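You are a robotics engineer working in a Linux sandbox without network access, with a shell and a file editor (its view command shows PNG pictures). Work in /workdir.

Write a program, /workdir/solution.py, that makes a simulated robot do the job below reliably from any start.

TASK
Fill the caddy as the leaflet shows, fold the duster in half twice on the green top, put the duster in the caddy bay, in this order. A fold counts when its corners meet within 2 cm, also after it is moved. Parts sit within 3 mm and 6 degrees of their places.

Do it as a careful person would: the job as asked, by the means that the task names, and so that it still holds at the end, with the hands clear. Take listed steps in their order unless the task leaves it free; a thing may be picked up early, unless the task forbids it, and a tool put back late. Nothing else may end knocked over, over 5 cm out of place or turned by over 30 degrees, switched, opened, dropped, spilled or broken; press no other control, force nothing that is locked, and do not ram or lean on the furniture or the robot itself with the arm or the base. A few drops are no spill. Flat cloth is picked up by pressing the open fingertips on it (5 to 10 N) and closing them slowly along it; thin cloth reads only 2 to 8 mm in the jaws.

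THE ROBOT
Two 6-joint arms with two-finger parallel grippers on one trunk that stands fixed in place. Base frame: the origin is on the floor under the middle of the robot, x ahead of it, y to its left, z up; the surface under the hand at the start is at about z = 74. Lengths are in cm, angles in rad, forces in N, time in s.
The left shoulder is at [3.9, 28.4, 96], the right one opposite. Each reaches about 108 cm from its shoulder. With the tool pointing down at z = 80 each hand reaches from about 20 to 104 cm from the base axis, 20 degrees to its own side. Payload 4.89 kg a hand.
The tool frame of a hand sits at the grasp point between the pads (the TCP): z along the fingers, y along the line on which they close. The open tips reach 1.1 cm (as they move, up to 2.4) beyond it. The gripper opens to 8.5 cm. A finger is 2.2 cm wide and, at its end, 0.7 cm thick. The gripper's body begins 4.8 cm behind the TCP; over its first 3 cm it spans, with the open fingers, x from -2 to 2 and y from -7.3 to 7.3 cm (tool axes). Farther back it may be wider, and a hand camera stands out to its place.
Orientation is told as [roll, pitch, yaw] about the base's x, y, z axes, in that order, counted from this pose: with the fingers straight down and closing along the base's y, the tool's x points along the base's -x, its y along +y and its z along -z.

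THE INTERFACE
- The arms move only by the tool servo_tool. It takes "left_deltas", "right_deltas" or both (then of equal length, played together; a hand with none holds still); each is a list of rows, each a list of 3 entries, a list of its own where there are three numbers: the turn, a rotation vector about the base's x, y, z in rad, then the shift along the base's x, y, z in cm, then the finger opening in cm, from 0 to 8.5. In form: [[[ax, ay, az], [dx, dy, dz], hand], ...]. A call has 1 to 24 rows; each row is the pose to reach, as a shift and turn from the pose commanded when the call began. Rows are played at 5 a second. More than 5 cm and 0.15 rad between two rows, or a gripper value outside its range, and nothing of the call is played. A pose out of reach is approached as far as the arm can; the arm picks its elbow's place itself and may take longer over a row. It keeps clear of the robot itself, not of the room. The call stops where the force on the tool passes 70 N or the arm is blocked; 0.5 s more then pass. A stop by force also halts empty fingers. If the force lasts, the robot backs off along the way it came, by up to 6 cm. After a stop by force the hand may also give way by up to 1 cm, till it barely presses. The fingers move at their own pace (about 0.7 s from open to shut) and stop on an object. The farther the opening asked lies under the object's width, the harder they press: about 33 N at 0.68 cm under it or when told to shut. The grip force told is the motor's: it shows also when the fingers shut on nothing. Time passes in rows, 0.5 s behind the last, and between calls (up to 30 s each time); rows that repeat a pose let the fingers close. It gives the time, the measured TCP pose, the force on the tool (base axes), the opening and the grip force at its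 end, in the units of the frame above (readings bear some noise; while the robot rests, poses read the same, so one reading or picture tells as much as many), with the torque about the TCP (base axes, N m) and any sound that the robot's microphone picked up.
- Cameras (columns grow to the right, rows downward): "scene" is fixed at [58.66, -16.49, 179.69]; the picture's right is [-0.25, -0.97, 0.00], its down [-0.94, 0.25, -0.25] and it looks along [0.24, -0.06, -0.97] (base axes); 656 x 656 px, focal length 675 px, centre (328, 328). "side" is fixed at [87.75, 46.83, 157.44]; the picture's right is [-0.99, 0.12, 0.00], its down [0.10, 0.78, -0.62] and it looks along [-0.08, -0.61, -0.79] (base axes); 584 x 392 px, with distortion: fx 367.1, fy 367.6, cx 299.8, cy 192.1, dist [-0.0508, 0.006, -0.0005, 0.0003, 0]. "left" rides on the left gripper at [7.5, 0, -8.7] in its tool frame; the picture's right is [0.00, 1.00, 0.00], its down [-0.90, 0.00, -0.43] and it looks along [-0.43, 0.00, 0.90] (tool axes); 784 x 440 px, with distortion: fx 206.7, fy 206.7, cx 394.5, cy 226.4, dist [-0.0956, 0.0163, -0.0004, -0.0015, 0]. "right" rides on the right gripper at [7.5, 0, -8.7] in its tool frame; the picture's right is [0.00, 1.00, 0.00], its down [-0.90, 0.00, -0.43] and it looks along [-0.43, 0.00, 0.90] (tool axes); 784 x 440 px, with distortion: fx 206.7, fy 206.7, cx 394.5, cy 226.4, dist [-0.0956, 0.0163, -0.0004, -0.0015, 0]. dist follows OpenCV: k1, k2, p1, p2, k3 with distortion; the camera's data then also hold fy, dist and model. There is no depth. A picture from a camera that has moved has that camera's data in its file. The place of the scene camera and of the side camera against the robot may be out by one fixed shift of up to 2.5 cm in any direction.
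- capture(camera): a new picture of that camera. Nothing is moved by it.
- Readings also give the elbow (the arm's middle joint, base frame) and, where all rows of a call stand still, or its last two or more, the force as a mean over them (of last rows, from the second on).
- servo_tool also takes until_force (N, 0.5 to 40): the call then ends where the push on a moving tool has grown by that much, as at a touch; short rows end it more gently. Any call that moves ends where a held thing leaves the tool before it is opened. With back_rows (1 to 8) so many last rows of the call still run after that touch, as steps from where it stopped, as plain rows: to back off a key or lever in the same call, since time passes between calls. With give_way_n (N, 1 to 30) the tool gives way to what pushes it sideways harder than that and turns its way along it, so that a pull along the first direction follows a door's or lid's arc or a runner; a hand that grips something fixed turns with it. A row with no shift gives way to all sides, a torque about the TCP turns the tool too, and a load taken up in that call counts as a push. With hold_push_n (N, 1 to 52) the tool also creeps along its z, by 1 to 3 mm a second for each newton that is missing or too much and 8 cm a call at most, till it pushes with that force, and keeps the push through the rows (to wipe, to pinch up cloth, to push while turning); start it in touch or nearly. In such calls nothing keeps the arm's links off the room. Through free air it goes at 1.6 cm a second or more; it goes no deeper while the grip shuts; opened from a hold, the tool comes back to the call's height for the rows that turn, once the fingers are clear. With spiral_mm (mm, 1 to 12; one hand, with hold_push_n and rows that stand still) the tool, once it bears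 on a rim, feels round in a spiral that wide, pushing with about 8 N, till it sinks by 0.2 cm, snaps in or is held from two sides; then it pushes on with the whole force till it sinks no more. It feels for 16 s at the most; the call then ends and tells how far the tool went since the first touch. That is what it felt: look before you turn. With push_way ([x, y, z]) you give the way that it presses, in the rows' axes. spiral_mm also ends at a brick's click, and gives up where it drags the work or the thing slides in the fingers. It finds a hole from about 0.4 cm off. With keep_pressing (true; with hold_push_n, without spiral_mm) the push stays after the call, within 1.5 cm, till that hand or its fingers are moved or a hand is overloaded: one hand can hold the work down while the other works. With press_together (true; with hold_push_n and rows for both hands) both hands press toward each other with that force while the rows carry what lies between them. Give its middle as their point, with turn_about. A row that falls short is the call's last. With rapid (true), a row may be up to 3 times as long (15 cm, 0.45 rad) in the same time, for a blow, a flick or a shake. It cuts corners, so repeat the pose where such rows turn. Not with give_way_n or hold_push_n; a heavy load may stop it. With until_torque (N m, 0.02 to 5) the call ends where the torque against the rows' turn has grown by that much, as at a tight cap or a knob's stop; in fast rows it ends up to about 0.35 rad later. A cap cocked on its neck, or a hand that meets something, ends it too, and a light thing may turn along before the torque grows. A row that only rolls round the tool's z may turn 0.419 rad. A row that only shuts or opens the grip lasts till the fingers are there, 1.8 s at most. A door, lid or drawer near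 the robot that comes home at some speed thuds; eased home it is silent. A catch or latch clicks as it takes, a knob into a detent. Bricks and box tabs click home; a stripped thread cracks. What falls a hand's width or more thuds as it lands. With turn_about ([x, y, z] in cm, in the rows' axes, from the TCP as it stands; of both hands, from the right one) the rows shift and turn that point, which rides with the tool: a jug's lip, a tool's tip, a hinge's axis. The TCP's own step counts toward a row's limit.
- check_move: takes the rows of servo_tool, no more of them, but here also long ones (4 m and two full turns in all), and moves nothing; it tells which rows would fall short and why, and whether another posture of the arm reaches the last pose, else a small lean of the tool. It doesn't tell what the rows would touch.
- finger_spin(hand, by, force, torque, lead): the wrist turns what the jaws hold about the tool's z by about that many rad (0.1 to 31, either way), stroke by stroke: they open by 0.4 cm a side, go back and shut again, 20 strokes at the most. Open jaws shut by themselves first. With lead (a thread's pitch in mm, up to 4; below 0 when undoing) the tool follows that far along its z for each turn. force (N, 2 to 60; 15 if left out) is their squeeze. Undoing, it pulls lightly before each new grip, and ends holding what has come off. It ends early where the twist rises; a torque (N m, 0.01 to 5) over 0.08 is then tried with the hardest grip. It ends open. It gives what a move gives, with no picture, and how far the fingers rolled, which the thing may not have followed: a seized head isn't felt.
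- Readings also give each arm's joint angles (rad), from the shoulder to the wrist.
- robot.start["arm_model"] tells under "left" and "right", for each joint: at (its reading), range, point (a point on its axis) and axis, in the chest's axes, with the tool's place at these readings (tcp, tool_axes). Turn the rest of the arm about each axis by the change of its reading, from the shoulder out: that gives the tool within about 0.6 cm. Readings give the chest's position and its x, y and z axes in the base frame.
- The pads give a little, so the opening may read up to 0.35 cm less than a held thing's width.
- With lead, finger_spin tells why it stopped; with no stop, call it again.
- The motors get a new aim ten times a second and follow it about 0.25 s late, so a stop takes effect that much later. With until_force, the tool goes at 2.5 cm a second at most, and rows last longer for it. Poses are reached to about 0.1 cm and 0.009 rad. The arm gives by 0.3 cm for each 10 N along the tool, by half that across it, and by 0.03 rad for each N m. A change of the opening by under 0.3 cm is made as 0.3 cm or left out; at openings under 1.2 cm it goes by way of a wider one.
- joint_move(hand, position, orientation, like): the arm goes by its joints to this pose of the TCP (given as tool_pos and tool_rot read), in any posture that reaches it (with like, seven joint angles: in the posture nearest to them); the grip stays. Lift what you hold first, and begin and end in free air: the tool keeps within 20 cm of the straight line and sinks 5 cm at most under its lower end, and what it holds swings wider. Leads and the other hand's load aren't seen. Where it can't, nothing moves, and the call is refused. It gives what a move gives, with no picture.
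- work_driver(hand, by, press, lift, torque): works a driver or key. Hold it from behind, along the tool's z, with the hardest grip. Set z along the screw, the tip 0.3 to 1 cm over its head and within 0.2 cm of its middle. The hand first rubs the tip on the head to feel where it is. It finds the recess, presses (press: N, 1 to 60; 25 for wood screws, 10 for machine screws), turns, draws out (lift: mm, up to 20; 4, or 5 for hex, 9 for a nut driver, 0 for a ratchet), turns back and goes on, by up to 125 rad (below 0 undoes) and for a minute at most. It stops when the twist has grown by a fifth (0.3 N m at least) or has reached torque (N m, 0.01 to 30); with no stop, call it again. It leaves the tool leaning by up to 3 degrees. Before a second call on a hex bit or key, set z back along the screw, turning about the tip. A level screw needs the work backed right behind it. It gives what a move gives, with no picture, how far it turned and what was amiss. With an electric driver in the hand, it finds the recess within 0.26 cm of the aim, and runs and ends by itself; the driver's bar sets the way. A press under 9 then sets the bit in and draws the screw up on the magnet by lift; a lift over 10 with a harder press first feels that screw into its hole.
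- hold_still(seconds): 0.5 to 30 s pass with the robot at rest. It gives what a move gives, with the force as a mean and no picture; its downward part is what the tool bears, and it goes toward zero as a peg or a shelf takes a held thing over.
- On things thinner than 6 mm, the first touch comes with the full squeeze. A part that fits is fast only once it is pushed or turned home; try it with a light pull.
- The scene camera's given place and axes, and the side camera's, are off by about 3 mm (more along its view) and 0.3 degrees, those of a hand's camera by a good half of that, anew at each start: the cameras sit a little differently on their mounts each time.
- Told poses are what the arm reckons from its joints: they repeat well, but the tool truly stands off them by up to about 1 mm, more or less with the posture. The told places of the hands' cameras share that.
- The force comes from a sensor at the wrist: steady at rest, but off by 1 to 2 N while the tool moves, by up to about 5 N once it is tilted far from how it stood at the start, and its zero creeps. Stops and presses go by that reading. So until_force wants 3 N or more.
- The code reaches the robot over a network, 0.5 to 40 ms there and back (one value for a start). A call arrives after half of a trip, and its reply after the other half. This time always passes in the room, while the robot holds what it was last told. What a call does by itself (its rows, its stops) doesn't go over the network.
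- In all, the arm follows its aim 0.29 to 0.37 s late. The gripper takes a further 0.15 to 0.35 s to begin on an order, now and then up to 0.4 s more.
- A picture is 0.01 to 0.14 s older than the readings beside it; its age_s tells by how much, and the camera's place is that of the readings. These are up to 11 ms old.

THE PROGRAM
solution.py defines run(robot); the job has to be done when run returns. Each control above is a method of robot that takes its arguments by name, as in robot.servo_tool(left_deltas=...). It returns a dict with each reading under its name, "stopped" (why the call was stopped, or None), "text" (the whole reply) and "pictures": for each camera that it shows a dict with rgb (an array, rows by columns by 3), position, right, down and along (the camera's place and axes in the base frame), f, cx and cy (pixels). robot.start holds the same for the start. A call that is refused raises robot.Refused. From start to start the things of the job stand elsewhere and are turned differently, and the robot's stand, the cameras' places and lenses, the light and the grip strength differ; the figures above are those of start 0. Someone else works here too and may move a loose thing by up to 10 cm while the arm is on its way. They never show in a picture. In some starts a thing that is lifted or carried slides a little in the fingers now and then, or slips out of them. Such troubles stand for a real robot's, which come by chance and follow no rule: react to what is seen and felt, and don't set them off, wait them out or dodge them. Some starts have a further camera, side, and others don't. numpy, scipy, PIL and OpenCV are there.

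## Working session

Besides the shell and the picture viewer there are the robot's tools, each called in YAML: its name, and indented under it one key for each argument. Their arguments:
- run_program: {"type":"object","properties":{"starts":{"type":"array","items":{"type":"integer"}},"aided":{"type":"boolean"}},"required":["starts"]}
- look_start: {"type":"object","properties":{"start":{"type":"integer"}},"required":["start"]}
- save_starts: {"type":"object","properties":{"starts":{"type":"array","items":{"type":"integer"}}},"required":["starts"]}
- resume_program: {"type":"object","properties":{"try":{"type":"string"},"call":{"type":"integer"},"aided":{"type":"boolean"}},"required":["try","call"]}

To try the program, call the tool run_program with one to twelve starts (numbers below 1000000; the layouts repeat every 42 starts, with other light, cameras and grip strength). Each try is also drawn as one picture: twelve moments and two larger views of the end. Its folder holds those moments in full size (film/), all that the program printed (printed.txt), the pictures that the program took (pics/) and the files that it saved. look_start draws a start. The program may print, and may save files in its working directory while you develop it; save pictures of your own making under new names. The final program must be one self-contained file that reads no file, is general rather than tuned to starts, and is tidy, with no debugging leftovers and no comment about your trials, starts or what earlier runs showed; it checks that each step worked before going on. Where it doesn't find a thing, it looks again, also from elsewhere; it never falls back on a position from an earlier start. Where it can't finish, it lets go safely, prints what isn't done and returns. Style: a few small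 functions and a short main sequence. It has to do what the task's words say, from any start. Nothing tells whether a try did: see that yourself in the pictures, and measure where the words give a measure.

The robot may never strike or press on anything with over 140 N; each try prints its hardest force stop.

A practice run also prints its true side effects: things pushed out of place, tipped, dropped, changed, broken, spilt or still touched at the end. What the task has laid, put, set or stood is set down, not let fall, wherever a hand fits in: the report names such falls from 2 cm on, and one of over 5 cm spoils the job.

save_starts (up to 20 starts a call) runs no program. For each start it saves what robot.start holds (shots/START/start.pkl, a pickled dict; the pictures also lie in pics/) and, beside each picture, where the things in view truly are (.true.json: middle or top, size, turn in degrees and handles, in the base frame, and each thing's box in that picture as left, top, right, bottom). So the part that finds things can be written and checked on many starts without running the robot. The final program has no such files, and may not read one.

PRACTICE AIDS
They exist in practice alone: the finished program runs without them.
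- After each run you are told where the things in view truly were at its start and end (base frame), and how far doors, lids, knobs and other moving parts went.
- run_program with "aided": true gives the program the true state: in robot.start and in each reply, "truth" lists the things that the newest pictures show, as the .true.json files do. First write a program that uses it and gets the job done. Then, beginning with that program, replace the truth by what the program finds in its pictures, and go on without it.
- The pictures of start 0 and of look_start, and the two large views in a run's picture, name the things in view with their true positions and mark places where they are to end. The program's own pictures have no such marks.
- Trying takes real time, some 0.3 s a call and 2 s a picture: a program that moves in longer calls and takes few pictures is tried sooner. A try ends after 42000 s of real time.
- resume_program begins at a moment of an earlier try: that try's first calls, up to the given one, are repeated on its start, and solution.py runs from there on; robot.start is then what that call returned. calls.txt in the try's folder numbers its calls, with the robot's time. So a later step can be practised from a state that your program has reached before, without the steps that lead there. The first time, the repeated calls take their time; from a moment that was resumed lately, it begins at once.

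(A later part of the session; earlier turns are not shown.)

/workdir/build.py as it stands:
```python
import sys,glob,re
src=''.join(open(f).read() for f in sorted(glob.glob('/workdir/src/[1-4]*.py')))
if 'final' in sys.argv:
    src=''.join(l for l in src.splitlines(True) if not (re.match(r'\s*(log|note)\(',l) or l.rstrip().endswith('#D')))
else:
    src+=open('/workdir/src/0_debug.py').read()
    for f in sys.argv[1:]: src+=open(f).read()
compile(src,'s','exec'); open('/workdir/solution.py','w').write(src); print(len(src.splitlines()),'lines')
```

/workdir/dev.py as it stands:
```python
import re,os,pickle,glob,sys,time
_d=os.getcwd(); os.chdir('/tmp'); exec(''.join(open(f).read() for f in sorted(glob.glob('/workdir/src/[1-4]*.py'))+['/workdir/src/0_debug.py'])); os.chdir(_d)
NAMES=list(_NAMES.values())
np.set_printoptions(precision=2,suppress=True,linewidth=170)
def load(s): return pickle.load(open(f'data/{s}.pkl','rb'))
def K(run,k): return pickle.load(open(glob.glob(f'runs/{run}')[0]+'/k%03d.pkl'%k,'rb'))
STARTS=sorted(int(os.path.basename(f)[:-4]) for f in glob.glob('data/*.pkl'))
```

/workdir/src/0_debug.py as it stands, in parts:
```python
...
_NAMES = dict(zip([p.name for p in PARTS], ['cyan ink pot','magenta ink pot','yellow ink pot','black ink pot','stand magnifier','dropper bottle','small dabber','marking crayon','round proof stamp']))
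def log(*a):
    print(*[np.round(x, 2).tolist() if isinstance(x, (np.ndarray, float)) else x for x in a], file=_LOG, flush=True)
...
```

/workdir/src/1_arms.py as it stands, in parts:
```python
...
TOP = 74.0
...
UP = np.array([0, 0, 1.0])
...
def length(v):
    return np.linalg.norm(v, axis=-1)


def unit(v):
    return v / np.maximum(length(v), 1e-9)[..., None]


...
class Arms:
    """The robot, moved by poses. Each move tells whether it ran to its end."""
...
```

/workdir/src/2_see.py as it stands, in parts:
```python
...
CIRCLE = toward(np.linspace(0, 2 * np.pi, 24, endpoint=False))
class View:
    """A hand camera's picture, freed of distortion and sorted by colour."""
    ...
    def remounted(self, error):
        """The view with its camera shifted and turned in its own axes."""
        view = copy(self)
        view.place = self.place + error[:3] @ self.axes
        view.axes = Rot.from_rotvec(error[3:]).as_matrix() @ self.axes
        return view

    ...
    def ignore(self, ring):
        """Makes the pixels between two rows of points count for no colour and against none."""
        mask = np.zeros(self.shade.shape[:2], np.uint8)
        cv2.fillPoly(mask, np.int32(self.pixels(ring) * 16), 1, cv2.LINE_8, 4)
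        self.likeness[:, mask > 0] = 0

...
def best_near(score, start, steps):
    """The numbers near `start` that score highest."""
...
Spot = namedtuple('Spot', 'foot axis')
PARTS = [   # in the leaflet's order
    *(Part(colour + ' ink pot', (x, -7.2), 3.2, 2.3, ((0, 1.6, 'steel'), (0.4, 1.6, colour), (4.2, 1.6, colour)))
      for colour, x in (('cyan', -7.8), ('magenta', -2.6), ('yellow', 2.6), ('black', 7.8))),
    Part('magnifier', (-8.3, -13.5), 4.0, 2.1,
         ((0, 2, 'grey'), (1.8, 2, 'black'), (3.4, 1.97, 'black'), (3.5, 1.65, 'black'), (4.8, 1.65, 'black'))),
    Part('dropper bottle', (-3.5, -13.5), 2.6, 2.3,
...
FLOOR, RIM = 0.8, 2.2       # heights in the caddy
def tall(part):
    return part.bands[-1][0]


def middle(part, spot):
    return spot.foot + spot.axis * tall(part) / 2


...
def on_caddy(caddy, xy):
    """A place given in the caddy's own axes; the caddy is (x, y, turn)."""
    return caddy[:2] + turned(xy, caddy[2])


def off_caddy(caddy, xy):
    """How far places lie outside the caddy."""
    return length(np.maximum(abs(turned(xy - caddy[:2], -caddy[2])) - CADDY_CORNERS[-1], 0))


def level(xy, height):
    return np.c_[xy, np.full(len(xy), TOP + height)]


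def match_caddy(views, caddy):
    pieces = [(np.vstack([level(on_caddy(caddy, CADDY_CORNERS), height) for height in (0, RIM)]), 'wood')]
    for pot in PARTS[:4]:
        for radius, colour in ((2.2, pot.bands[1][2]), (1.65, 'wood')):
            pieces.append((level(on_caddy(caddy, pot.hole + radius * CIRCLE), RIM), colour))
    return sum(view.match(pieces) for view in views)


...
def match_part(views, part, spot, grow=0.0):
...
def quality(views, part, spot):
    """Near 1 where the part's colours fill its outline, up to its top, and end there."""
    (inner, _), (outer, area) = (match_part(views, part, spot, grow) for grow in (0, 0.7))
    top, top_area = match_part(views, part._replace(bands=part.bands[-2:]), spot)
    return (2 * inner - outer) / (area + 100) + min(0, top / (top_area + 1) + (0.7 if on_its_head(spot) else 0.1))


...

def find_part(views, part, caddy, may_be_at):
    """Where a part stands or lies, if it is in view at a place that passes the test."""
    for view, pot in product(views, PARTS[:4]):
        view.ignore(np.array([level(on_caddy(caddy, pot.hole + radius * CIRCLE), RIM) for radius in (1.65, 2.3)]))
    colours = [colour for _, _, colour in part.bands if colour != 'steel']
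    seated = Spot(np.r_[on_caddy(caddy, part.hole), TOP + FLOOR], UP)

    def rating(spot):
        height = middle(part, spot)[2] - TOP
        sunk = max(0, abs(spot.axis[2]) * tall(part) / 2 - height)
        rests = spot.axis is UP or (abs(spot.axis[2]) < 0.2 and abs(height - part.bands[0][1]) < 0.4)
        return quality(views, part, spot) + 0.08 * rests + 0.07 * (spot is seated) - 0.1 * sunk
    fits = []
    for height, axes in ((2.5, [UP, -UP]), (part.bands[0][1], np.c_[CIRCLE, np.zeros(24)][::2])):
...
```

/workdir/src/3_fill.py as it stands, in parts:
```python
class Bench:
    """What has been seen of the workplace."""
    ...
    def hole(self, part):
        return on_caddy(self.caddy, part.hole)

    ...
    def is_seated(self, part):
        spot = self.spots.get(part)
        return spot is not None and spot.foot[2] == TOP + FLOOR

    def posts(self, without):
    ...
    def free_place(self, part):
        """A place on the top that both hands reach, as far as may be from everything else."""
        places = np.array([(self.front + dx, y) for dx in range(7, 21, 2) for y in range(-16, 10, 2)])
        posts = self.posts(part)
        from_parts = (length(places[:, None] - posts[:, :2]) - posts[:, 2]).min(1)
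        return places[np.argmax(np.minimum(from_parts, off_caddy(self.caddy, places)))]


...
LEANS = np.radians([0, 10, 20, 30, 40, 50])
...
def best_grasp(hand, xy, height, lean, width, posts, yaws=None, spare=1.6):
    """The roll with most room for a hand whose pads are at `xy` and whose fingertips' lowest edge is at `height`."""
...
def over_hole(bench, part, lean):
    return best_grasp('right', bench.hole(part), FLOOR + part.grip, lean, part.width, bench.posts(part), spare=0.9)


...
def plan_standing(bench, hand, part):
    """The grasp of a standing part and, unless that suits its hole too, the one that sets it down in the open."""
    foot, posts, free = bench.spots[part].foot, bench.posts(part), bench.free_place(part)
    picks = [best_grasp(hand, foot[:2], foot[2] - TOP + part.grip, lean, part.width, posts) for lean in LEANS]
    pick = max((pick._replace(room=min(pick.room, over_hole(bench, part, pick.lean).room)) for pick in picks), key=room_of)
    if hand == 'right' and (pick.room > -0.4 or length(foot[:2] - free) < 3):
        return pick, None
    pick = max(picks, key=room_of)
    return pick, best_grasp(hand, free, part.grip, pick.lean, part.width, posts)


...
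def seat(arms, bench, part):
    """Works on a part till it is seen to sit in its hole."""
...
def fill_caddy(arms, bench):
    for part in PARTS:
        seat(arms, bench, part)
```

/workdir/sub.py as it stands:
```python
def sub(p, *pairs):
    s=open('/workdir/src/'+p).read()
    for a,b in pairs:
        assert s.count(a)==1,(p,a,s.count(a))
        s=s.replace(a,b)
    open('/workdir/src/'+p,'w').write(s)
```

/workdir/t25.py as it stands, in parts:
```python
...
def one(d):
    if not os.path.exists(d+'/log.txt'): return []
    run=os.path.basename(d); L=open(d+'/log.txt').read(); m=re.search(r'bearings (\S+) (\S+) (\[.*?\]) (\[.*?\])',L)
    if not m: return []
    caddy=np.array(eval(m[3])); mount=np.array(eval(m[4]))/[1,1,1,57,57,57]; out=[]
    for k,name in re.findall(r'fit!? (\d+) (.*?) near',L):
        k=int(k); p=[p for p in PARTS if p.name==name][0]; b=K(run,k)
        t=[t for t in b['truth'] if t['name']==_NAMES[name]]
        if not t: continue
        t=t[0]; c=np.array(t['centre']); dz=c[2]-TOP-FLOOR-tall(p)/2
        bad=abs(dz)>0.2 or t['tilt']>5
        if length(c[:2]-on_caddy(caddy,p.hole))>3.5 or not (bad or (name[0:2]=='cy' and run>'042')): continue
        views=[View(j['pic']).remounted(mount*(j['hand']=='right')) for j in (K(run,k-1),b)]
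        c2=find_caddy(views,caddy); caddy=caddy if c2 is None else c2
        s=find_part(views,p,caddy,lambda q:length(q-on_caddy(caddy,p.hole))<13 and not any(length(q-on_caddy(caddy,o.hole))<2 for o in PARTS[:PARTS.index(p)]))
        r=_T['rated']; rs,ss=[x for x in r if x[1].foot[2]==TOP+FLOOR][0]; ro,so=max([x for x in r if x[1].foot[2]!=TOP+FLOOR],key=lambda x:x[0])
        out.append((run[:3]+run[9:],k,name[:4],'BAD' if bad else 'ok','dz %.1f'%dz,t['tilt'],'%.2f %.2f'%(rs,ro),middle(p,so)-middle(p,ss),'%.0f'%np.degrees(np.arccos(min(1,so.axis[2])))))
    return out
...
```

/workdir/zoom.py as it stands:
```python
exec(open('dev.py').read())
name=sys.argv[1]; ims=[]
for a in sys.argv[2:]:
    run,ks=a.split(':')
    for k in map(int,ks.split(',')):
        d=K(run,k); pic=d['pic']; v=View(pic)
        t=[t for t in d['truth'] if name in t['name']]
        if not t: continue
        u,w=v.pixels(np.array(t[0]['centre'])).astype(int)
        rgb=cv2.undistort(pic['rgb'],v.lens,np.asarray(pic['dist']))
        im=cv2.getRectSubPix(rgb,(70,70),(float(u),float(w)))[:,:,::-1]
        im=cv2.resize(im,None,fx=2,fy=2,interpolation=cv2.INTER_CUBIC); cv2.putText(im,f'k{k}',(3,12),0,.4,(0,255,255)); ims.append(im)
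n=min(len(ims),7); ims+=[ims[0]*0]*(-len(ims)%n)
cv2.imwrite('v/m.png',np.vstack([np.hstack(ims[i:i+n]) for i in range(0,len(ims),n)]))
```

```bash
cd /workdir && grep -B1 -A1 "dabber near" runs/044_start8/log.txt | cut -c1-140 | head -14; grep -h -A1 spiral runs/04[24]*/log.txt runs/039*/log.txt | cut -c1-40 | grep -v "^--" | paste - - ; python zoom.py dabber 044_start8:44,45,47,48,50,51,54
```

```text
  fit 43 dropper bottle near 1.09 [68.7, -52.09, 74.8] True err [0.0, 0.11, 0.0] 0
  fit 45 dabber near 0.81 [87.35, -11.32, 74.0] True err [-0.05, -0.02, 0.0] 0
   caddy? [82.41, -54.56, -1.49] 0.44 51980.0
  fit! 48 dabber near 0.76 [68.98, -55.79, 75.31] [0.02, -0.18, 0.98] err [-0.06, 0.05, 0.07] 12
   caddy? [82.4, -54.56, -1.49] 0.45 52277.0
  fit! 51 dabber near 0.77 [68.96, -55.9, 74.8] True err [-0.14, 0.3, -0.3] 11
  fit 53 crayon near 0.89 [74.52, -8.97, 74.0] True err [-0.08, -0.07, 0.0] 0
--
   caddy? [82.51, -54.73, -1.48] 0.35 51471.0
  fit 98 dabber near 0.92 [69.0, -56.2, 74.8] True err [0.0, 0.1, -0.0] 0
   caddy? [82.48, -54.67, -1.48] 0.38 66073.0
   spiral [0.05, -0.0, -0.07]	  fit 33 black ink pot near 0.68 [63.24,
   spiral [-0.08, -0.28, -0.38]	  fit 14 cyan ink pot near 0.64 [65.99, 
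   spiral [0.02, -0.01, -0.48]	  fit! 44 dabber near 0.8 [62.81, -56.67
   spiral [-0.74, 0.06, 0.79]	   caddy? [71.91, -33.11, -1.73] 0.28 43
   spiral [0.17, -0.43, -0.67]	  fit 56 dabber near 0.93 [91.26, -44.18
   spiral [-0.11, 0.03, -0.4]	   caddy? [82.43, -54.52, -1.49] 0.44 66
   spiral [0.51, 0.18, -0.12]	   caddy? [82.81, -54.37, -1.49] 0.43 93
   spiral [-0.01, 0.03, -0.09]	  fit 29 black ink pot near 0.67 [82.78,
   spiral [0.41, -0.03, -0.41]	  fit 48 dabber near 0.93 [89.95, -24.25
   spiral [-0.08, -0.26, -0.01]	  fit 58 stamp near 1.01 [82.09, -25.0, 
   spiral [0.05, -0.05, -0.39]	   caddy? [73.88, -51.44, -1.62] 0.42 50
   spiral [0.07, -0.3, -0.06]	   caddy? [74.11, -51.62, -1.61] 0.38 81
   spiral [-0.1, -0.02, -0.19]	   caddy? [84.02, -47.48, -1.5] 0.43 499
   spiral [0.04, 0.01, -0.01]	  fit 43 dropper bottle near 1.09 [68.7,
   spiral [0.11, -0.36, -0.09]	   caddy? [82.51, -54.69, -1.48] 0.43 94
   spiral [-0.04, 0.19, 0.04]	  fit 57 dropper bottle near 1.08 [78.74
   spiral [0.09, 0.09, -0.38]	  fit 69 crayon near 0.97 [71.46, -44.57
   spiral [-0.03, -0.01, 0.69]	  fit 34 magnifier near 0.67 [79.32, -39
   spiral [0.03, -0.0, -0.09]	  fit 51 crayon near 0.96 [67.22, -39.18
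   spiral [-0.04, -0.07, -0.06]	  fit 48 dabber near 0.92 [89.59, -24.26
   spiral [-0.04, -0.36, -0.05]	  fit 58 stamp near 1.0 [81.66, -25.21, 
   spiral [0.04, 0.04, 0.06]	  fit 19 magenta ink pot near 0.73 [76.6
   spiral [-0.03, 0.09, 0.83]	  fit! 34 magnifier near 0.67 [70.2, -39
   spiral [-0.04, -0.0, -0.26]	   caddy? [83.95, -47.74, -1.54] 0.43 49
   spiral [0.02, -0.0, 0.06]	  fit 19 magenta ink pot near 0.77 [73.0
   spiral [0.33, -0.41, -0.11]	  fit 33 black ink pot near 0.65 [70.59,
   spiral [0.43, 0.2, -0.1]	  fit 58 stamp near 0.99 [67.57, -42.53,
   spiral [-0.04, -0.05, -0.0]	  fit 49 crayon near 1.0 [69.09, -18.99,
   spiral [-0.11, -0.02, 0.02]	  fit 54 stamp near 1.01 [64.67, -18.85,
```

View /workdir/v/m.png

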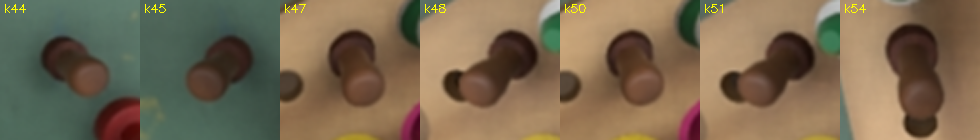

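```bash
cd /workdir && cat > t26.py <<'E'
exec(open('dev.py').read())
from multiprocessing import Pool
def one(d):
    run=os.path.basename(d); L=open(d+'/log.txt').read(); m=re.search(r'bearings (\S+) (\S+) (\[.*?\]) (\[.*?\])',L)
    caddy=np.array(eval(m[3])); mount=np.array(eval(m[4]))/[1,1,1,57,57,57]; out=[]
    for k,name in re.findall(r'fit!? (\d+) (.*?) near',L):
        k=int(k); p=[p for p in PARTS if p.name==name][0]; b=K(run,k)
        t=[t for t in b['truth'] if t['name']==_NAMES[name]]
        if not t or length(t[0]['centre'][:2]-on_caddy(caddy,p.hole))>2: continue
        t=t[0]
        views=[View(j['pic']).remounted(mount*(j['hand']=='right')) for j in (K(run,k-1),b)]
        caddy=best_near(lambda c:match_caddy(views,c)[0],caddy,[.6,.6,.04])
        for view, pot in product(views, PARTS[:4]):
            view.ignore(np.array([level(on_caddy(caddy, pot.hole + radius * CIRCLE), RIM) for radius in (1.65, 2.3)]))
        foot=np.r_[on_caddy(caddy,p.hole),TOP+FLOOR]
        a=best_near(lambda a:match_part(views,p,Spot(foot,unit(np.r_[a,1])))[0],np.zeros(2),[.1,.1])
        out.append((PARTS.index(p),t['tilt'],np.degrees(np.arctan(length(a))),*np.degrees(a)))
    return out
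with Pool(2) as P: R=np.array(sum(P.map(one,sys.argv[1:],1),[]))
for i,p in enumerate(PARTS):
    s=R[(R[:,0]==i)&(R[:,1]<3)]; print(p.name[:5],len(s),np.median(s[:,2]).round(1),np.sort(s[:,2])[-4:],s[:,3:].mean(0))
print(R[R[:,1]>=3,:3].tolist())
E
time python t26.py runs/042_start{8,10,11,12,13,16,17} runs/044* runs/039_start{1,4,5,6,14,15} runs/038* runs/031_start18
```

```text
cyan  40 2.2 [3.59 3.66 3.88 4.  ] [-1.78  0.71]
magen 40 1.3 [2.43 2.68 2.73 2.74] [-0.84  0.72]
yello 49 1.2 [2.13 2.39 2.88 3.2 ] [0.62 0.76]
black 39 2.6 [3.9  4.04 4.84 5.77] [-2.49  0.55]
magni 39 1.2 [2.01 2.19 3.   3.11] [-0.01  0.59]
dropp 38 0.9 [1.8  1.88 1.96 2.29] [0.07 0.18]
dabbe 37 2.1 [2.75 3.16 3.2  3.39] [-1.68  0.82]
crayo 38 2.6 [3.96 4.34 4.43 5.15] [-2.02  1.29]
stamp 38 2.1 [3.03 3.12 3.47 3.76] [-1.73  0.57]
[[8.0, 30.0, 21.75969616808904], [6.0, 12.0, 8.53984638584013], [6.0, 11.0, 7.70449819661508], [2.0, 44.0, 25.64504922912223]]
real	0m42.178s
user	1m22.733s
sys	0m0.982s
```

```bash
cd /workdir && sed -i 's/,\*np.degrees(a)))/,quality(views,p,Spot(foot,unit(np.r_[a,1])))-quality(views,p,Spot(foot,UP))))/; s/s\[:,3:\].mean(0))/s[np.argsort(s[:,2])[-4:],3],np.sort(s[:,3])[-4:])/; s/print(R\[R\[:,1\]>=3,:3\].tolist())/print(R[R[:,1]>=3].round(2).tolist())/' t26.py && python t26.py runs/042_start{8,10,11,12,13,16,17} runs/044* runs/039_start{1,4,5,6,14,15} runs/038* runs/031_start18
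```

```text
cyan  40 2.2 [3.59 3.66 3.88 4.  ] [0.01 0.02 0.02 0.03] [0.02 0.02 0.03 0.03]
magen 40 1.3 [2.43 2.68 2.73 2.74] [0.01 0.01 0.01 0.02] [0.02 0.02 0.02 0.02]
yello 49 1.2 [2.13 2.39 2.88 3.2 ] [0.02 0.01 0.02 0.02] [0.02 0.02 0.02 0.02]
black 39 2.6 [3.9  4.04 4.84 5.77] [0.02 0.02 0.03 0.04] [0.03 0.03 0.04 0.04]
magni 39 1.2 [2.01 2.19 3.   3.11] [0.02 0.03 0.04 0.05] [0.03 0.03 0.04 0.05]
dropp 38 0.9 [1.8  1.88 1.96 2.29] [0.04 0.03 0.04 0.08] [0.04 0.04 0.05 0.08]
dabbe 37 2.1 [2.75 3.16 3.2  3.39] [0.05 0.07 0.05 0.04] [0.05 0.06 0.06 0.07]
crayo 38 2.6 [3.96 4.34 4.43 5.15] [0.04 0.03 0.03 0.03] [0.03 0.04 0.04 0.04]
stamp 38 2.1 [3.03 3.12 3.47 3.76] [0.03 0.06 0.04 0.06] [0.04 0.04 0.06 0.06]
[[8.0, 30.0, 21.76, 0.2], [6.0, 12.0, 8.54, 0.13], [6.0, 11.0, 7.7, 0.11], [2.0, 44.0, 25.65, 0.05]]
```

```bash
cd /workdir && python - <<'E'
from sub import sub
sub('2_see.py',
('''def find_part(views, part, caddy, may_be_at):''','''def fit_in_hole(views, part, foot):
    """A part whose foot is in its hole: upright, unless it is clearly wedged aslant."""
    slope = best_near(lambda p: match_part(views, part, Spot(foot, unit(np.r_[p, 1])))[0], np.zeros(2), [0.1, 0.1])
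    log('   aslant', np.degrees(slope)) if length(slope) > 0.09 else None
    return Spot(foot, unit(np.r_[slope, 1]) if length(slope) > 0.11 else UP)


def find_part(views, part, caddy, may_be_at):'''),
("""        height = middle(part, spot)[2] - TOP
        sunk = max(0, abs(spot.axis[2]) * tall(part) / 2 - height)
        rests = spot.axis is UP or (abs(spot.axis[2]) < 0.2 and abs(height - part.bands[0][1]) < 0.4)
        return quality(views, part, spot) + 0.08 * rests + 0.07 * (spot is seated) - 0.1 * sunk
""","""        height = middle(part, spot)[2] - TOP
        sunk = max(0, abs(spot.axis[2]) * tall(part) / 2 - height)
        lies = abs(spot.axis[2]) < 0.2 and abs(height - part.bands[0][1]) < 0.4 and off_caddy(caddy, spot.foot[:2]) > 0
        return quality(views, part, spot) + 0.08 * (spot.axis is UP or lies) + 0.07 * (spot is seated) - 0.1 * sunk
"""),
("""            return spot
    return None""","""            return fit_in_hole(views, part, spot.foot) if spot is seated else spot
    return None"""))
sub('3_fill.py',
("        return spot is not None and spot.foot[2] == TOP + FLOOR\n","        return spot is not None and spot.foot[2] == TOP + FLOOR and spot.axis is UP\n"),
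('''    """The grasp of a standing part and, unless that suits its hole too, the one that sets it down in the open."""
    foot, posts, free = bench.spots[part].foot, bench.posts(part), bench.free_place(part)
    picks = [best_grasp(hand, foot[:2], foot[2] - TOP + part.grip, lean, part.width, posts) for lean in LEANS]
    pick = max((pick._replace(room=min(pick.room, over_hole(bench, part, pick.lean).room)) for pick in picks), key=room_of)
    if hand == 'right' and (pick.room > -0.4 or length(foot[:2] - free) < 3):
''','''    """The grasp of a standing part and, unless it can go straight to its hole, the one that sets it in the open."""
    spot, posts, free = bench.spots[part], bench.posts(part), bench.free_place(part)
    place = middle(part, spot)[:2]
    picks = [best_grasp(hand, place, spot.foot[2] - TOP + part.grip, lean, part.width, posts) for lean in LEANS]
    pick = max((pick._replace(room=min(pick.room, over_hole(bench, part, pick.lean).room)) for pick in picks),
               key=room_of)
    upright = spot.axis is UP or off_caddy(bench.caddy, place) > 0
    if hand == 'right' and upright and (pick.room > -0.4 or length(place - free) < 3):
'''))
E
grep capture runs/044_start8/calls.txt | sed -n '47p'; cat > x4.py <<'E'

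def run(robot):
    arms, bench = Arms(robot), Bench()
    bench.front, bench.caddy, bench.duster, bench.lane = 55.96, np.array([82.41, -54.56, -1.49]), np.array([79, 24.3]), 2
    arms.mounting['right'] = np.array(MOUNT) / [1, 1, 1, 57, 57, 57]
    for p in PARTS[:7]:
        bench.spots[p] = Spot(np.r_[bench.hole(p), TOP + FLOOR], UP)
    bench.spots[PARTS[7]] = Spot(np.r_[74.6, -8.9, TOP], UP)
    bench.spots[PARTS[8]] = Spot(np.r_[90.6, -6.2, TOP], UP)
    for p in PARTS[6:]:
        seat(arms, bench, p)
    fill_caddy(arms, bench)
E
sed -i "s/MOUNT/$(head -1 runs/044_start8/log.txt | sed 's/.*\] \[/[/')/" x4.py; python build.py x4.py
```

```text
159 300.1 s capture
1177 lines
```

resume_program:
  try: "044_start8"
  call: 159
  aided: true

```text
start 8: the program ran to its end; ended at 491 s after 105 calls; force stops 0; side effects: none; picture: runs/047_start8/film.png
truly, at the start (base frame, cm): caddy middle [82.4, -54.6, 75.1], turned -85.0 degrees; cyan ink pot middle [90.4, -34.5, 76.1], turned -45.0 degrees; magenta ink pot middle [91.6, 5.4, 76.1], turned 38.0 degrees; yellow ink pot middle [68.9, -26.8, 76.1], turned 134.0 degrees; black ink pot middle [83.8, -19.8, 76.1], turned -70.0 degrees; stand magnifier middle [67.8, -15.5, 76.4], turned 70.0 degrees; dropper bottle middle [81.9, -6.5, 77.5], turned 37.0 degrees; small dabber middle [87.4, -11.3, 76.6], turned 85.0 degrees; round proof stamp middle [90.6, -6.2, 76.5], turned 80.0 degrees; marking crayon middle [74.6, -8.9, 76.3], turned 17.0 degrees; duster middle [79.0, 24.3, 76.2], its own corners [[81.0, 23.0, 74.1], [83.8, 19.7, 75.8], [69.5, 27.7, 74.1], [80.0, 35.4, 74.1]], 22% lying open; green top top [92.0, -10.0, 74.0], turned -90.0 degrees; caddy bay top [88.4, -54.1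, 74.8], turned -85.0 degrees
truly, at the end (base frame, cm): caddy middle [82.4, -54.7, 75.1], turned -86.0 degrees; cyan ink pot middle [74.7, -47.5, 76.9], turned 1.0 degrees; magenta ink pot middle [75.2, -52.7, 76.9], turned -33.0 degrees; yellow ink pot middle [75.5, -57.9, 76.9], turned 89.0 degrees; black ink pot middle [75.9, -63.0, 76.9], turned -125.0 degrees; stand magnifier middle [68.5, -47.5, 77.2], turned 45.0 degrees; dropper bottle middle [68.8, -52.2, 78.3], turned -78.0 degrees; small dabber middle [69.0, -55.9, 77.4], turned 4.0 degrees; round proof stamp middle [69.6, -64.0, 77.3], turned 30.0 degrees; marking crayon middle [69.3, -59.5, 77.1], turned -80.0 degrees; duster middle [79.0, 24.3, 76.2], its own corners [[81.0, 23.0, 74.1], [83.8, 19.7, 75.8], [69.5, 27.7, 74.1], [80.0, 35.4, 74.1]], 22% lying open; green top top [92.0, -10.0, 74.0], turned -90.0 degrees; caddy bay top [88.5, -54.3, 74.8], turned -86.0 degrees; proof paper carton middle [119.0, -58.0, 76.5], turned -93.0 degrees
```

```bash
cd /workdir && cut -c1-130 runs/047_start8/log.txt | head -12; python t15.py runs/042_start{8,10,11,12,13,16,17} runs/039_start* runs/044* | tr '\n' ';'
```

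```text
  fit! 2 dabber near 0.77 [68.94, -55.74, 75.14] [0.04, -0.18, 0.98] err [-0.05, 0.1, -0.1] 12
   right pick 1.1 [69.05, -56.2, 77.74, -1.13, 0.0, -0.0] 0.0 1.7 aside [62.96, 4.0, 76.6, 0.5, 0.0, 0.0]
  fit 4 dabber near 0.81 [62.48, 3.59, 74.0] True err [-0.02, -0.11, 0.0] 0
   spiral [-0.09, -0.09, -0.9]
  fit 7 dabber near 0.82 [68.95, -55.87, 74.8] True err [0.05, 0.03, -0.0] 0
  fit 9 crayon near 0.9 [74.52, -8.95, 74.0] True err [-0.08, -0.05, 0.0] 0
   spiral [-0.0, 0.0, -0.29]
  fit 12 crayon near 0.97 [69.3, -59.48, 74.8] True err [-0.0, 0.02, 0.0] 0
  fit 14 stamp near 0.91 [90.6, -6.14, 74.0] True err [0.0, 0.06, 0.0] 0
  fit 17 stamp near 1.0 [69.59, -63.94, 74.8] True err [-0.01, 0.06, 0.0] 0
  fit 19 cyan ink pot near 0.63 [74.68, -47.48, 74.8] True err [-0.02, 0.02, -0.0] 0
  fit! 21 magenta ink pot near 0.72 [75.02, -52.6, 74.8] True err [-0.18, 0.1, -0.0] 0
042_start8 18 1.0s [];042_start10 19 1.0s [];042_start11 20 0.9s [];042_start12 18 1.0s [];042_start13 18 1.0s [];042_start16 21 1.0s [];042_start17 23 1.0s [];039_start1 21 1.0s [];039_start14 18 1.1s [(26, 'blac', None)];039_start15 19 1.0s [];039_start18 19 1.1s [];039_start2 18 1.0s [];039_start4 20 1.0s [(26, 'blac', None)];039_start5 19 1.0s [];039_start6 18 1.1s [];044_start18 19 1.1s [];044_start19 19 1.0s [];044_start2 19 1.0s [];044_start8 19 1.1s [];
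```

```bash
cd /workdir && cp -r src old/src_047 && python build.py final && awk 'length>120{print FNR": "length}' solution.py; grep -n "log(\|note(\|#D\|truth\|open(\|pickle" solution.py; cp solution.py old/final_a.py
```

```text
1120 lines
206:        light = np.log(cv2.GaussianBlur(rgb.astype(np.float32), (0, 0), 0.7) + 12)
```

run_program:
  starts: [20,21,22,23,24,25,26,27,28,29]
  aided: false

```text
start 20: the program ran to its end; ended at 1043 s after 546 calls; force stops 0; side effects: none; picture: runs/048_start20/film.png
truly, at the start (base frame, cm): caddy middle [72.7, -36.9, 75.1], turned -96.0 degrees; cyan ink pot middle [69.1, -16.8, 76.1], turned 172.0 degrees; magenta ink pot middle [60.6, -17.1, 76.1], turned -160.0 degrees; yellow ink pot middle [76.8, -10.7, 76.1], turned 180.0 degrees; black ink pot middle [88.1, -5.8, 76.1], turned -43.0 degrees; stand magnifier middle [83.0, -15.7, 76.4], turned -67.0 degrees; dropper bottle middle [95.7, -12.1, 77.5], turned 100.0 degrees; small dabber middle [63.4, -11.6, 76.6], turned 69.0 degrees; round proof stamp middle [95.2, -23.4, 76.5], turned 68.0 degrees; marking crayon middle [83.0, -4.9, 76.3], turned -67.0 degrees; duster middle [75.4, 23.6, 75.7], its own corners [[78.5, 21.5, 74.1], [80.2, 11.2, 76.8], [66.9, 30.6, 74.1], [82.1, 33.6, 74.1]], 27% lying open; green top top [87.0, -10.0, 74.0], turned -90.0 degrees; caddy bay top [78.8, -37.5, 74.8], turned -96.0 degrees
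truly, at the end (base frame, cm): caddy middle [72.7, -37.1, 75.1], turned -96.0 degrees; cyan ink pot middle [66.4, -28.7, 76.9], turned -164.0 degrees; magenta ink pot middle [65.9, -33.8, 76.9], turned 134.0 degrees; yellow ink pot middle [65.3, -39.0, 76.9], turned 117.0 degrees; black ink pot middle [64.9, -44.1, 76.9], turned -116.0 degrees; stand magnifier middle [60.1, -27.5, 77.2], turned -75.0 degrees; dropper bottle middle [59.7, -32.3, 78.3], turned 151.0 degrees; small dabber middle [59.3, -36.1, 77.4], turned -36.0 degrees; round proof stamp middle [58.5, -44.2, 77.3], turned -57.0 degrees; marking crayon middle [59.0, -39.7, 77.1], turned 175.0 degrees; duster middle [78.2, -36.7, 75.2], its own corners [[71.3, -30.0, 75.0], [72.0, -29.0, 75.1], [72.0, -29.2, 75.6], [71.6, -29.6, 74.9]], 27% lying open; green top top [87.0, -10.0, 74.0], turned -90.0 degrees; caddy bay top [78.8, -37.7, 74.8], turned -96.0 degrees

start 21: the program ran to its end; ended at 746 s after 392 calls; force stops 0; side effects: none; picture: runs/048_start21/film.png
truly, at the start (base frame, cm): caddy middle [87.0, -41.0, 75.1], turned -176.0 degrees; cyan ink pot middle [72.2, 0.2, 76.1], turned 8.0 degrees; magenta ink pot middle [65.0, -17.2, 76.1], turned -173.0 degrees; yellow ink pot middle [81.9, -9.9, 76.1], turned 143.0 degrees; black ink pot middle [89.6, -10.5, 76.1], turned 172.0 degrees; stand magnifier middle [79.9, -18.0, 76.4], turned 16.0 degrees; dropper bottle middle [98.4, -13.1, 77.5], turned 83.0 degrees; small dabber middle [90.1, 5.6, 76.6], turned 10.0 degrees; round proof stamp middle [81.7, -3.3, 76.5], turned -64.0 degrees; marking crayon middle [90.2, -15.0, 76.3], turned 91.0 degrees; duster middle [73.7, 21.2, 76.3], its own corners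 [[76.5, 23.0, 74.1], [81.8, 15.5, 76.8], [66.4, 24.4, 74.3], [73.3, 30.5, 74.1]], 21% lying open; green top top [92.0, -5.0, 74.0], turned -90.0 degrees; caddy bay top [87.4, -47.1, 74.8], turned -176.0 degrees
truly, at the end (base frame, cm): caddy middle [87.0, -41.0, 75.1], turned -176.0 degrees; cyan ink pot middle [94.3, -33.3, 76.9], turned -48.0 degrees; magenta ink pot middle [89.2, -33.7, 76.9], turned 143.0 degrees; yellow ink pot middle [84.0, -34.0, 76.9], turned 95.0 degrees; black ink pot middle [78.8, -34.4, 76.9], turned 86.0 degrees; stand magnifier middle [94.4, -27.1, 77.2], turned 44.0 degrees; dropper bottle middle [89.6, -27.4, 78.3], turned 94.0 degrees; small dabber middle [85.9, -27.6, 77.4], turned -6.0 degrees; round proof stamp middle [77.9, -28.1, 77.3], turned -82.0 degrees; marking crayon middle [82.3, -27.8, 77.1], turned 93.0 degrees; duster middle [86.5, -46.0, 75.1], its own corners [[78.8, -39.9, 75.0], [79.0, -39.7, 74.9], [79.6, -39.5, 75.4], [79.3, -39.3, 75.1]], 27% lying open; green top top [92.0, -5.0, 74.0], turned -90.0 degrees; caddy bay top [87.4, -47.1, 74.8], turned -176.0 degrees

start 22: the program ran to its end; ended at 800 s after 417 calls; force stops 0; side effects: none; picture: runs/048_start22/film.png
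truly, at the start (base frame, cm): caddy middle [81.8, -41.0, 75.1], turned -170.0 degrees; cyan ink pot middle [76.4, -12.2, 76.1], turned 160.0 degrees; magenta ink pot middle [69.6, -10.9, 76.1], turned -107.0 degrees; yellow ink pot middle [59.3, -13.3, 76.1], turned 28.0 degrees; black ink pot middle [82.6, 5.7, 76.1], turned 52.0 degrees; stand magnifier middle [80.0, -4.6, 76.4], turned 121.0 degrees; dropper bottle middle [61.9, -34.5, 77.5], turned -95.0 degrees; small dabber middle [62.0, -24.5, 76.6], turned -37.0 degrees; round proof stamp middle [90.5, 15.4, 76.5], turned -19.0 degrees; marking crayon middle [93.2, 4.1, 76.3], turned 51.0 degrees; duster middle [70.2, 23.3, 76.6], its own corners [[73.0, 26.0, 74.3], [78.9, 20.2, 76.4], [61.9, 21.2, 74.1], [64.2, 31.4, 74.1]], 20% lying open; green top top [87.0, -10.0, 74.0], turned -90.0 degrees; caddy bay top [82.8, -47.0, 74.8], turned -170.0 degrees
truly, at the end (base frame, cm): caddy middle [81.8, -41.0, 75.1], turned -171.0 degrees; cyan ink pot middle [88.3, -32.7, 76.9], turned 123.0 degrees; magenta ink pot middle [83.2, -33.5, 76.9], turned -150.0 degrees; yellow ink pot middle [78.1, -34.4, 76.9], turned -19.0 degrees; black ink pot middle [72.9, -35.2, 76.9], turned 7.0 degrees; stand magnifier middle [87.7, -26.4, 77.2], turned 150.0 degrees; dropper bottle middle [82.9, -27.2, 78.3], turned -58.0 degrees; small dabber middle [79.2, -27.8, 77.4], turned -42.0 degrees; round proof stamp middle [71.2, -29.1, 77.3], turned -66.0 degrees; marking crayon middle [75.7, -28.3, 77.1], turned 31.0 degrees; duster middle [82.1, -46.3, 75.4], its own corners [[73.9, -40.9, 75.3], [73.9, -41.5, 75.1], [73.8, -41.0, 74.9], [75.9, -41.6, 76.4]], 26% lying open; green top top [87.0, -10.0, 74.0], turned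 -90.0 degrees; caddy bay top [82.8, -47.0, 74.8], turned -171.0 degrees

start 23: the program ran to its end; ended at 925 s after 460 calls; force stops 0; side effects: none; picture: runs/048_start23/film.png
truly, at the start (base frame, cm): caddy middle [82.9, -63.6, 75.1], turned -74.0 degrees; cyan ink pot middle [97.7, -6.3, 76.1], turned 170.0 degrees; magenta ink pot middle [95.2, -37.7, 76.1], turned -138.0 degrees; yellow ink pot middle [87.0, -30.1, 76.1], turned -88.0 degrees; black ink pot middle [93.6, -31.5, 76.1], turned -120.0 degrees; stand magnifier middle [85.9, -5.7, 76.4], turned 4.0 degrees; dropper bottle middle [78.7, -28.9, 77.5], turned -78.0 degrees; small dabber middle [88.4, -44.7, 76.6], turned -38.0 degrees; round proof stamp middle [76.8, -14.7, 76.5], turned 30.0 degrees; marking crayon middle [83.1, -24.6, 76.3], turned -57.0 degrees; duster middle [80.5, 10.4, 76.3], its own corners [[83.7, 12.3, 74.1], [85.7, 2.7, 76.7], [81.3, 15.6, 77.2], [83.3, 21.9, 74.2]], 21% lying open; green top top [97.0, -20.0, 74.0], turned -90.0 degrees; caddy bay top [88.8, -61.9, 74.8], turned -74.0 degrees
truly, at the end (base frame, cm): caddy middle [82.9, -63.6, 75.1], turned -74.0 degrees; cyan ink pot middle [73.9, -58.0, 76.9], turned 129.0 degrees; magenta ink pot middle [75.4, -63.0, 76.9], turned -165.0 degrees; yellow ink pot middle [76.7, -68.0, 76.9], turned -122.0 degrees; black ink pot middle [78.1, -73.0, 76.9], turned 139.0 degrees; stand magnifier middle [67.8, -59.3, 77.2], turned -39.0 degrees; dropper bottle middle [69.0, -64.0, 78.3], turned -168.0 degrees; small dabber middle [70.0, -67.6, 77.4], turned -80.0 degrees; round proof stamp middle [72.3, -75.4, 77.3], turned -32.0 degrees; marking crayon middle [71.1, -71.1,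 77.1], turned -141.0 degrees; duster middle [87.9, -60.7, 75.4], its own corners [[78.9, -56.7, 74.9], [78.9, -57.1, 75.0], [79.3, -56.8, 75.2], [80.9, -57.0, 76.5]], 27% lying open; green top top [97.0, -20.0, 74.0], turned -90.0 degrees; caddy bay top [88.8, -62.0, 74.8], turned -74.0 degrees

start 24: the program ran to its end; ended at 1656 s after 796 calls; force stops 0; side effects: none; picture: runs/048_start24/film.png
truly, at the start (base frame, cm): caddy middle [83.4, -40.2, 75.1], turned 177.0 degrees; cyan ink pot middle [67.0, -16.7, 76.1], turned -39.0 degrees; magenta ink pot middle [74.3, 1.0, 76.1], turned -144.0 degrees; yellow ink pot middle [79.6, -15.6, 76.1], turned 125.0 degrees; black ink pot middle [87.4, -15.5, 76.1], turned -154.0 degrees; stand magnifier middle [94.8, -3.4, 76.4], turned 120.0 degrees; dropper bottle middle [99.4, 16.9, 77.5], turned 123.0 degrees; small dabber middle [70.0, -6.0, 76.6], turned 95.0 degrees; round proof stamp middle [83.3, -9.2, 76.5], turned -142.0 degrees; marking crayon middle [95.6, 5.9, 76.3], turned -116.0 degrees; duster middle [86.9, 29.4, 76.3], its own corners [[89.9, 31.4, 74.7], [96.2, 26.9, 74.7], [77.0, 23.2, 74.1], [83.5, 38.6, 74.1]], 24% lying open; green top top [97.0, 0.0, 74.0], turned -90.0 degrees; caddy bay top [83.1, -46.2, 74.8], turned 177.0 degrees
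truly, at the end (base frame, cm): caddy middle [83.4, -40.2, 75.1], turned 177.0 degrees; cyan ink pot middle [91.5, -33.3, 76.9], turned -93.0 degrees; magenta ink pot middle [86.4, -33.2, 76.9], turned 149.0 degrees; yellow ink pot middle [81.2, -32.8, 76.9], turned 71.0 degrees; black ink pot middle [76.0, -32.6, 76.9], turned 163.0 degrees; stand magnifier middle [92.3, -27.1, 77.2], turned 135.0 degrees; dropper bottle middle [87.5, -26.9, 78.3], turned 106.0 degrees; small dabber middle [83.8, -26.7, 77.4], turned 78.0 degrees; round proof stamp middle [75.8, -26.3, 77.3], turned -154.0 degrees; marking crayon middle [80.2, -26.5, 77.1], turned -143.0 degrees; duster middle [82.4, -45.1, 75.1], its own corners [[76.4, -37.7, 75.3], [76.0, -37.8, 75.1], [75.5, -38.3, 75.1], [75.6, -38.3, 74.9]], 27% lying open; green top top [97.0, 0.0, 74.0], turned -90.0 degrees; caddy bay top [83.1, -46.3, 74.8], turned 177.0 degrees

start 25: the program ran to its end; ended at 929 s after 467 calls; force stops 0; side effects: none; picture: runs/048_start25/film.png
truly, at the start (base frame, cm): caddy middle [75.5, -52.2, 75.1], turned -91.0 degrees; cyan ink pot middle [90.0, -31.2, 76.1], turned 76.0 degrees; magenta ink pot middle [83.8, -36.2, 76.1], turned 136.0 degrees; yellow ink pot middle [65.7, -22.5, 76.1], turned -71.0 degrees; black ink pot middle [85.5, -15.8, 76.1], turned 26.0 degrees; stand magnifier middle [63.4, -33.9, 76.4], turned 145.0 degrees; dropper bottle middle [99.7, -43.6, 77.5], turned 23.0 degrees; small dabber middle [74.8, -32.9, 76.6], turned -88.0 degrees; round proof stamp middle [89.6, 5.8, 76.5], turned -116.0 degrees; marking crayon middle [93.5, -6.2, 76.3], turned 146.0 degrees; duster middle [71.8, 12.1, 75.9], its own corners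 [[74.8, 11.9, 74.1], [80.6, 10.6, 75.4], [67.5, 18.9, 75.4], [67.5, 23.2, 74.1]], 20% lying open; green top top [92.0, -20.0, 74.0], turned -90.0 degrees; caddy bay top [81.6, -52.3, 74.8], turned -91.0 degrees
truly, at the end (base frame, cm): caddy middle [75.6, -52.2, 75.1], turned -92.0 degrees; cyan ink pot middle [68.5, -44.1, 76.9], turned 114.0 degrees; magenta ink pot middle [68.5, -49.3, 76.9], turned 88.0 degrees; yellow ink pot middle [68.4, -54.5, 76.9], turned -130.0 degrees; black ink pot middle [68.2, -59.7, 76.9], turned -36.0 degrees; stand magnifier middle [62.4, -43.4, 77.2], turned 134.0 degrees; dropper bottle middle [62.3, -48.3, 78.3], turned -79.0 degrees; small dabber middle [62.1, -52.2, 77.4], turned -167.0 degrees; round proof stamp middle [61.9, -60.2, 77.3], turned 171.0 degrees; marking crayon middle [62.0, -55.7, 77.1], turned 41.0 degrees; duster middle [81.2, -51.2, 75.2], its own corners [[73.9, -44.8, 75.0], [74.1, -44.7, 74.9], [74.7, -44.2, 75.3], [74.3, -44.2, 75.1]], 27% lying open; green top top [92.0, -20.0, 74.0], turned -90.0 degrees; caddy bay top [81.7, -52.3, 74.8], turned -92.0 degrees

start 26: the program ran to its end; ended at 763 s after 400 calls; force stops 0; side effects: none; picture: runs/048_start26/film.png
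truly, at the start (base frame, cm): caddy middle [75.8, -54.4, 75.1], turned -92.0 degrees; cyan ink pot middle [53.3, -37.4, 76.1], turned -41.0 degrees; magenta ink pot middle [83.1, -0.3, 76.1], turned 178.0 degrees; yellow ink pot middle [69.4, -37.2, 76.1], turned -121.0 degrees; black ink pot middle [86.9, -36.1, 76.1], turned -173.0 degrees; stand magnifier middle [68.6, -27.6, 76.4], turned 52.0 degrees; dropper bottle middle [60.9, -31.6, 77.5], turned -134.0 degrees; small dabber middle [78.8, -37.7, 76.6], turned 36.0 degrees; round proof stamp middle [76.4, -25.5, 76.5], turned 123.0 degrees; marking crayon middle [90.6, -11.4, 76.3], turned 14.0 degrees; duster middle [65.6, 16.0, 75.9], its own corners [[69.1, 16.3, 75.1], [70.9, 7.0, 75.2], [56.5, 24.0, 74.1], [71.2, 25.6, 74.1]], 25% lying open; green top top [87.0, -20.0, 74.0], turned -90.0 degrees; caddy bay top [81.9, -54.6, 74.8], turned -92.0 degrees
truly, at the end (base frame, cm): caddy middle [75.9, -54.5, 75.1], turned -93.0 degrees; cyan ink pot middle [69.0, -46.4, 76.9], turned 9.0 degrees; magenta ink pot middle [68.8, -51.6, 76.9], turned 107.0 degrees; yellow ink pot middle [68.6, -56.8, 76.9], turned -164.0 degrees; black ink pot middle [68.4, -61.9, 76.9], turned 137.0 degrees; stand magnifier middle [62.9, -45.7, 77.2], turned 34.0 degrees; dropper bottle middle [62.7, -50.4, 78.3], turned 167.0 degrees; small dabber middle [62.4, -54.2, 77.4], turned -38.0 degrees; round proof stamp middle [62.1, -62.2, 77.3], turned 83.0 degrees; marking crayon middle [62.3, -57.7, 77.1], turned -92.0 degrees; duster middle [81.6, -53.1, 75.2], its own corners [[74.5, -46.6, 74.9], [74.4, -47.0, 75.1], [74.5, -46.5, 75.1], [75.2, -46.8, 75.4]], 26% lying open; green top top [87.0, -20.0, 74.0], turned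 -90.0 degrees; caddy bay top [82.0, -54.8, 74.8], turned -93.0 degrees

start 27: the program ran to its end; ended at 756 s after 394 calls; force stops 0; side effects: none; picture: runs/048_start27/film.png
truly, at the start (base frame, cm): caddy middle [74.2, -41.7, 75.1], turned -96.0 degrees; cyan ink pot middle [85.1, -1.3, 76.1], turned 69.0 degrees; magenta ink pot middle [78.0, -22.6, 76.1], turned -25.0 degrees; yellow ink pot middle [70.6, -16.8, 76.1], turned -168.0 degrees; black ink pot middle [79.4, -16.3, 76.1], turned -103.0 degrees; stand magnifier middle [89.4, -16.4, 76.4], turned -121.0 degrees; dropper bottle middle [79.3, -5.9, 77.5], turned 109.0 degrees; small dabber middle [91.1, 5.0, 76.6], turned -156.0 degrees; round proof stamp middle [63.5, -15.3, 76.5], turned 122.0 degrees; marking crayon middle [91.5, -6.9, 76.3], turned 98.0 degrees; duster middle [74.0, 21.7, 76.1], its own corners [[76.9, 20.3, 74.1], [80.5, 16.1, 76.2], [76.1, 26.2, 78.8], [72.3, 33.4, 74.1]], 21% lying open; green top top [87.0, -10.0, 74.0], turned -90.0 degrees; caddy bay top [80.2, -42.3, 74.8], turned -96.0 degrees
truly, at the end (base frame, cm): caddy middle [74.2, -41.7, 75.1], turned -95.0 degrees; cyan ink pot middle [67.8, -33.2, 76.9], turned 86.0 degrees; magenta ink pot middle [67.3, -38.4, 76.9], turned -84.0 degrees; yellow ink pot middle [66.8, -43.6, 76.9], turned 128.0 degrees; black ink pot middle [66.3, -48.8, 76.9], turned -167.0 degrees; stand magnifier middle [61.6, -32.2, 77.2], turned -132.0 degrees; dropper bottle middle [61.1, -36.9, 78.3], turned -16.0 degrees; small dabber middle [60.7, -40.7, 77.4], turned -99.0 degrees; round proof stamp middle [60.0, -48.7, 77.3], turned 104.0 degrees; marking crayon middle [60.4, -44.3, 77.1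], turned -17.0 degrees; duster middle [79.9, -41.1, 75.2], its own corners [[74.3, -33.4, 75.2], [74.3, -33.7, 75.4], [73.4, -33.5, 74.9], [73.1, -34.0, 75.0]], 27% lying open; green top top [87.0, -10.0, 74.0], turned -90.0 degrees; caddy bay top [80.3, -42.3, 74.8], turned -95.0 degrees

start 28: the program ran to its end; ended at 848 s after 421 calls; force stops 0; side effects: none; picture: runs/048_start28/film.png
truly, at the start (base frame, cm): caddy middle [77.8, -53.4, 75.1], turned -160.0 degrees; cyan ink pot middle [80.3, -6.5, 76.1], turned 76.0 degrees; magenta ink pot middle [65.9, -20.9, 76.1], turned -142.0 degrees; yellow ink pot middle [66.4, -10.6, 76.1], turned 30.0 degrees; black ink pot middle [62.1, -26.9, 76.1], turned -85.0 degrees; stand magnifier middle [90.5, -22.0, 76.4], turned -52.0 degrees; dropper bottle middle [96.3, -28.9, 77.5], turned 111.0 degrees; small dabber middle [95.7, 4.1, 76.6], turned -5.0 degrees; round proof stamp middle [79.1, -27.2, 76.5], turned 113.0 degrees; marking crayon middle [84.9, -15.8, 76.3], turned 40.0 degrees; duster middle [64.5, 18.1, 76.3], its own corners [[68.1, 21.7, 74.1], [72.8, 14.5, 76.1], [58.4, 23.2, 74.1], [64.8, 29.7, 74.1]], 21% lying open; green top top [87.0, -15.0, 74.0], turned -90.0 degrees; caddy bay top [79.9, -59.2, 74.8], turned -160.0 degrees
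truly, at the end (base frame, cm): caddy middle [78.0, -53.8, 75.1], turned -160.0 degrees; cyan ink pot middle [83.1, -44.4, 76.9], turned 12.0 degrees; magenta ink pot middle [78.1, -46.2, 76.9], turned -168.0 degrees; yellow ink pot middle [73.2, -48.0, 76.9], turned -8.0 degrees; black ink pot middle [68.3, -49.7, 76.9], turned -98.0 degrees; stand magnifier middle [81.3, -38.4, 77.2], turned -3.0 degrees; dropper bottle middle [76.8, -40.0, 78.3], turned 149.0 degrees; small dabber middle [73.3, -41.2, 77.4], turned -38.0 degrees; round proof stamp middle [65.5, -44.0, 77.3], turned 112.0 degrees; marking crayon middle [69.8, -42.4, 77.1], turned 59.0 degrees; duster middle [79.5, -58.6, 75.3], its own corners [[70.2, -55.2, 75.2], [70.2, -55.4, 75.1], [70.2, -55.4, 74.9], [70.8, -54.9, 75.4]], 26% lying open; green top top [87.0, -15.0, 74.0], turned -90.0 degrees; caddy bay top [80.1, -59.6, 74.8], turned -160.0 degrees

start 29: the program ran to its end; ended at 840 s after 419 calls; force stops 0; side effects: none; picture: runs/048_start29/film.png
truly, at the start (base frame, cm): caddy middle [83.2, -59.6, 75.1], turned 85.0 degrees; cyan ink pot middle [95.2, -21.4, 76.1], turned 16.0 degrees; magenta ink pot middle [93.9, -27.9, 76.1], turned 177.0 degrees; yellow ink pot middle [91.7, -36.7, 76.1], turned 146.0 degrees; black ink pot middle [81.6, -21.6, 76.1], turned 31.0 degrees; stand magnifier middle [83.5, -29.0, 76.4], turned -85.0 degrees; dropper bottle middle [78.2, -13.1, 77.5], turned 94.0 degrees; small dabber middle [66.3, -29.5, 76.6], turned 37.0 degrees; round proof stamp middle [86.8, -12.8, 76.5], turned -86.0 degrees; marking crayon middle [101.7, -9.8, 76.3], turned -133.0 degrees; duster middle [81.8, 16.5, 76.5], its own corners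 [[85.8, 19.8, 74.1], [90.2, 13.9, 76.0], [75.5, 17.7, 74.1], [77.2, 25.1, 74.1]], 19% lying open; green top top [92.0, -20.0, 74.0], turned -90.0 degrees; caddy bay top [77.1, -59.1, 74.8], turned 85.0 degrees
truly, at the end (base frame, cm): caddy middle [83.2, -59.7, 75.1], turned 84.0 degrees; cyan ink pot middle [89.6, -68.1, 76.9], turned -25.0 degrees; magenta ink pot middle [90.1, -62.9, 76.9], turned 134.0 degrees; yellow ink pot middle [90.6, -57.8, 76.9], turned 107.0 degrees; black ink pot middle [91.1, -52.7, 76.9], turned -15.0 degrees; stand magnifier middle [95.9, -69.2, 77.2], turned -144.0 degrees; dropper bottle middle [96.2, -64.3, 78.3], turned 5.0 degrees; small dabber middle [96.5, -60.7, 77.4], turned -47.0 degrees; round proof stamp middle [97.4, -52.7, 77.3], turned -103.0 degrees; marking crayon middle [97.0, -57.1, 77.1], turned 154.0 degrees; duster middle [76.9, -58.2, 75.3], its own corners [[70.2, -51.0, 75.2], [71.1, -51.1, 75.6], [70.3, -51.1, 75.5], [70.3, -51.2, 75.4]], 26% lying open; green top top [92.0, -20.0, 74.0], turned -90.0 degrees; caddy bay top [77.1, -59.1, 74.8], turned 84.0 degrees
```

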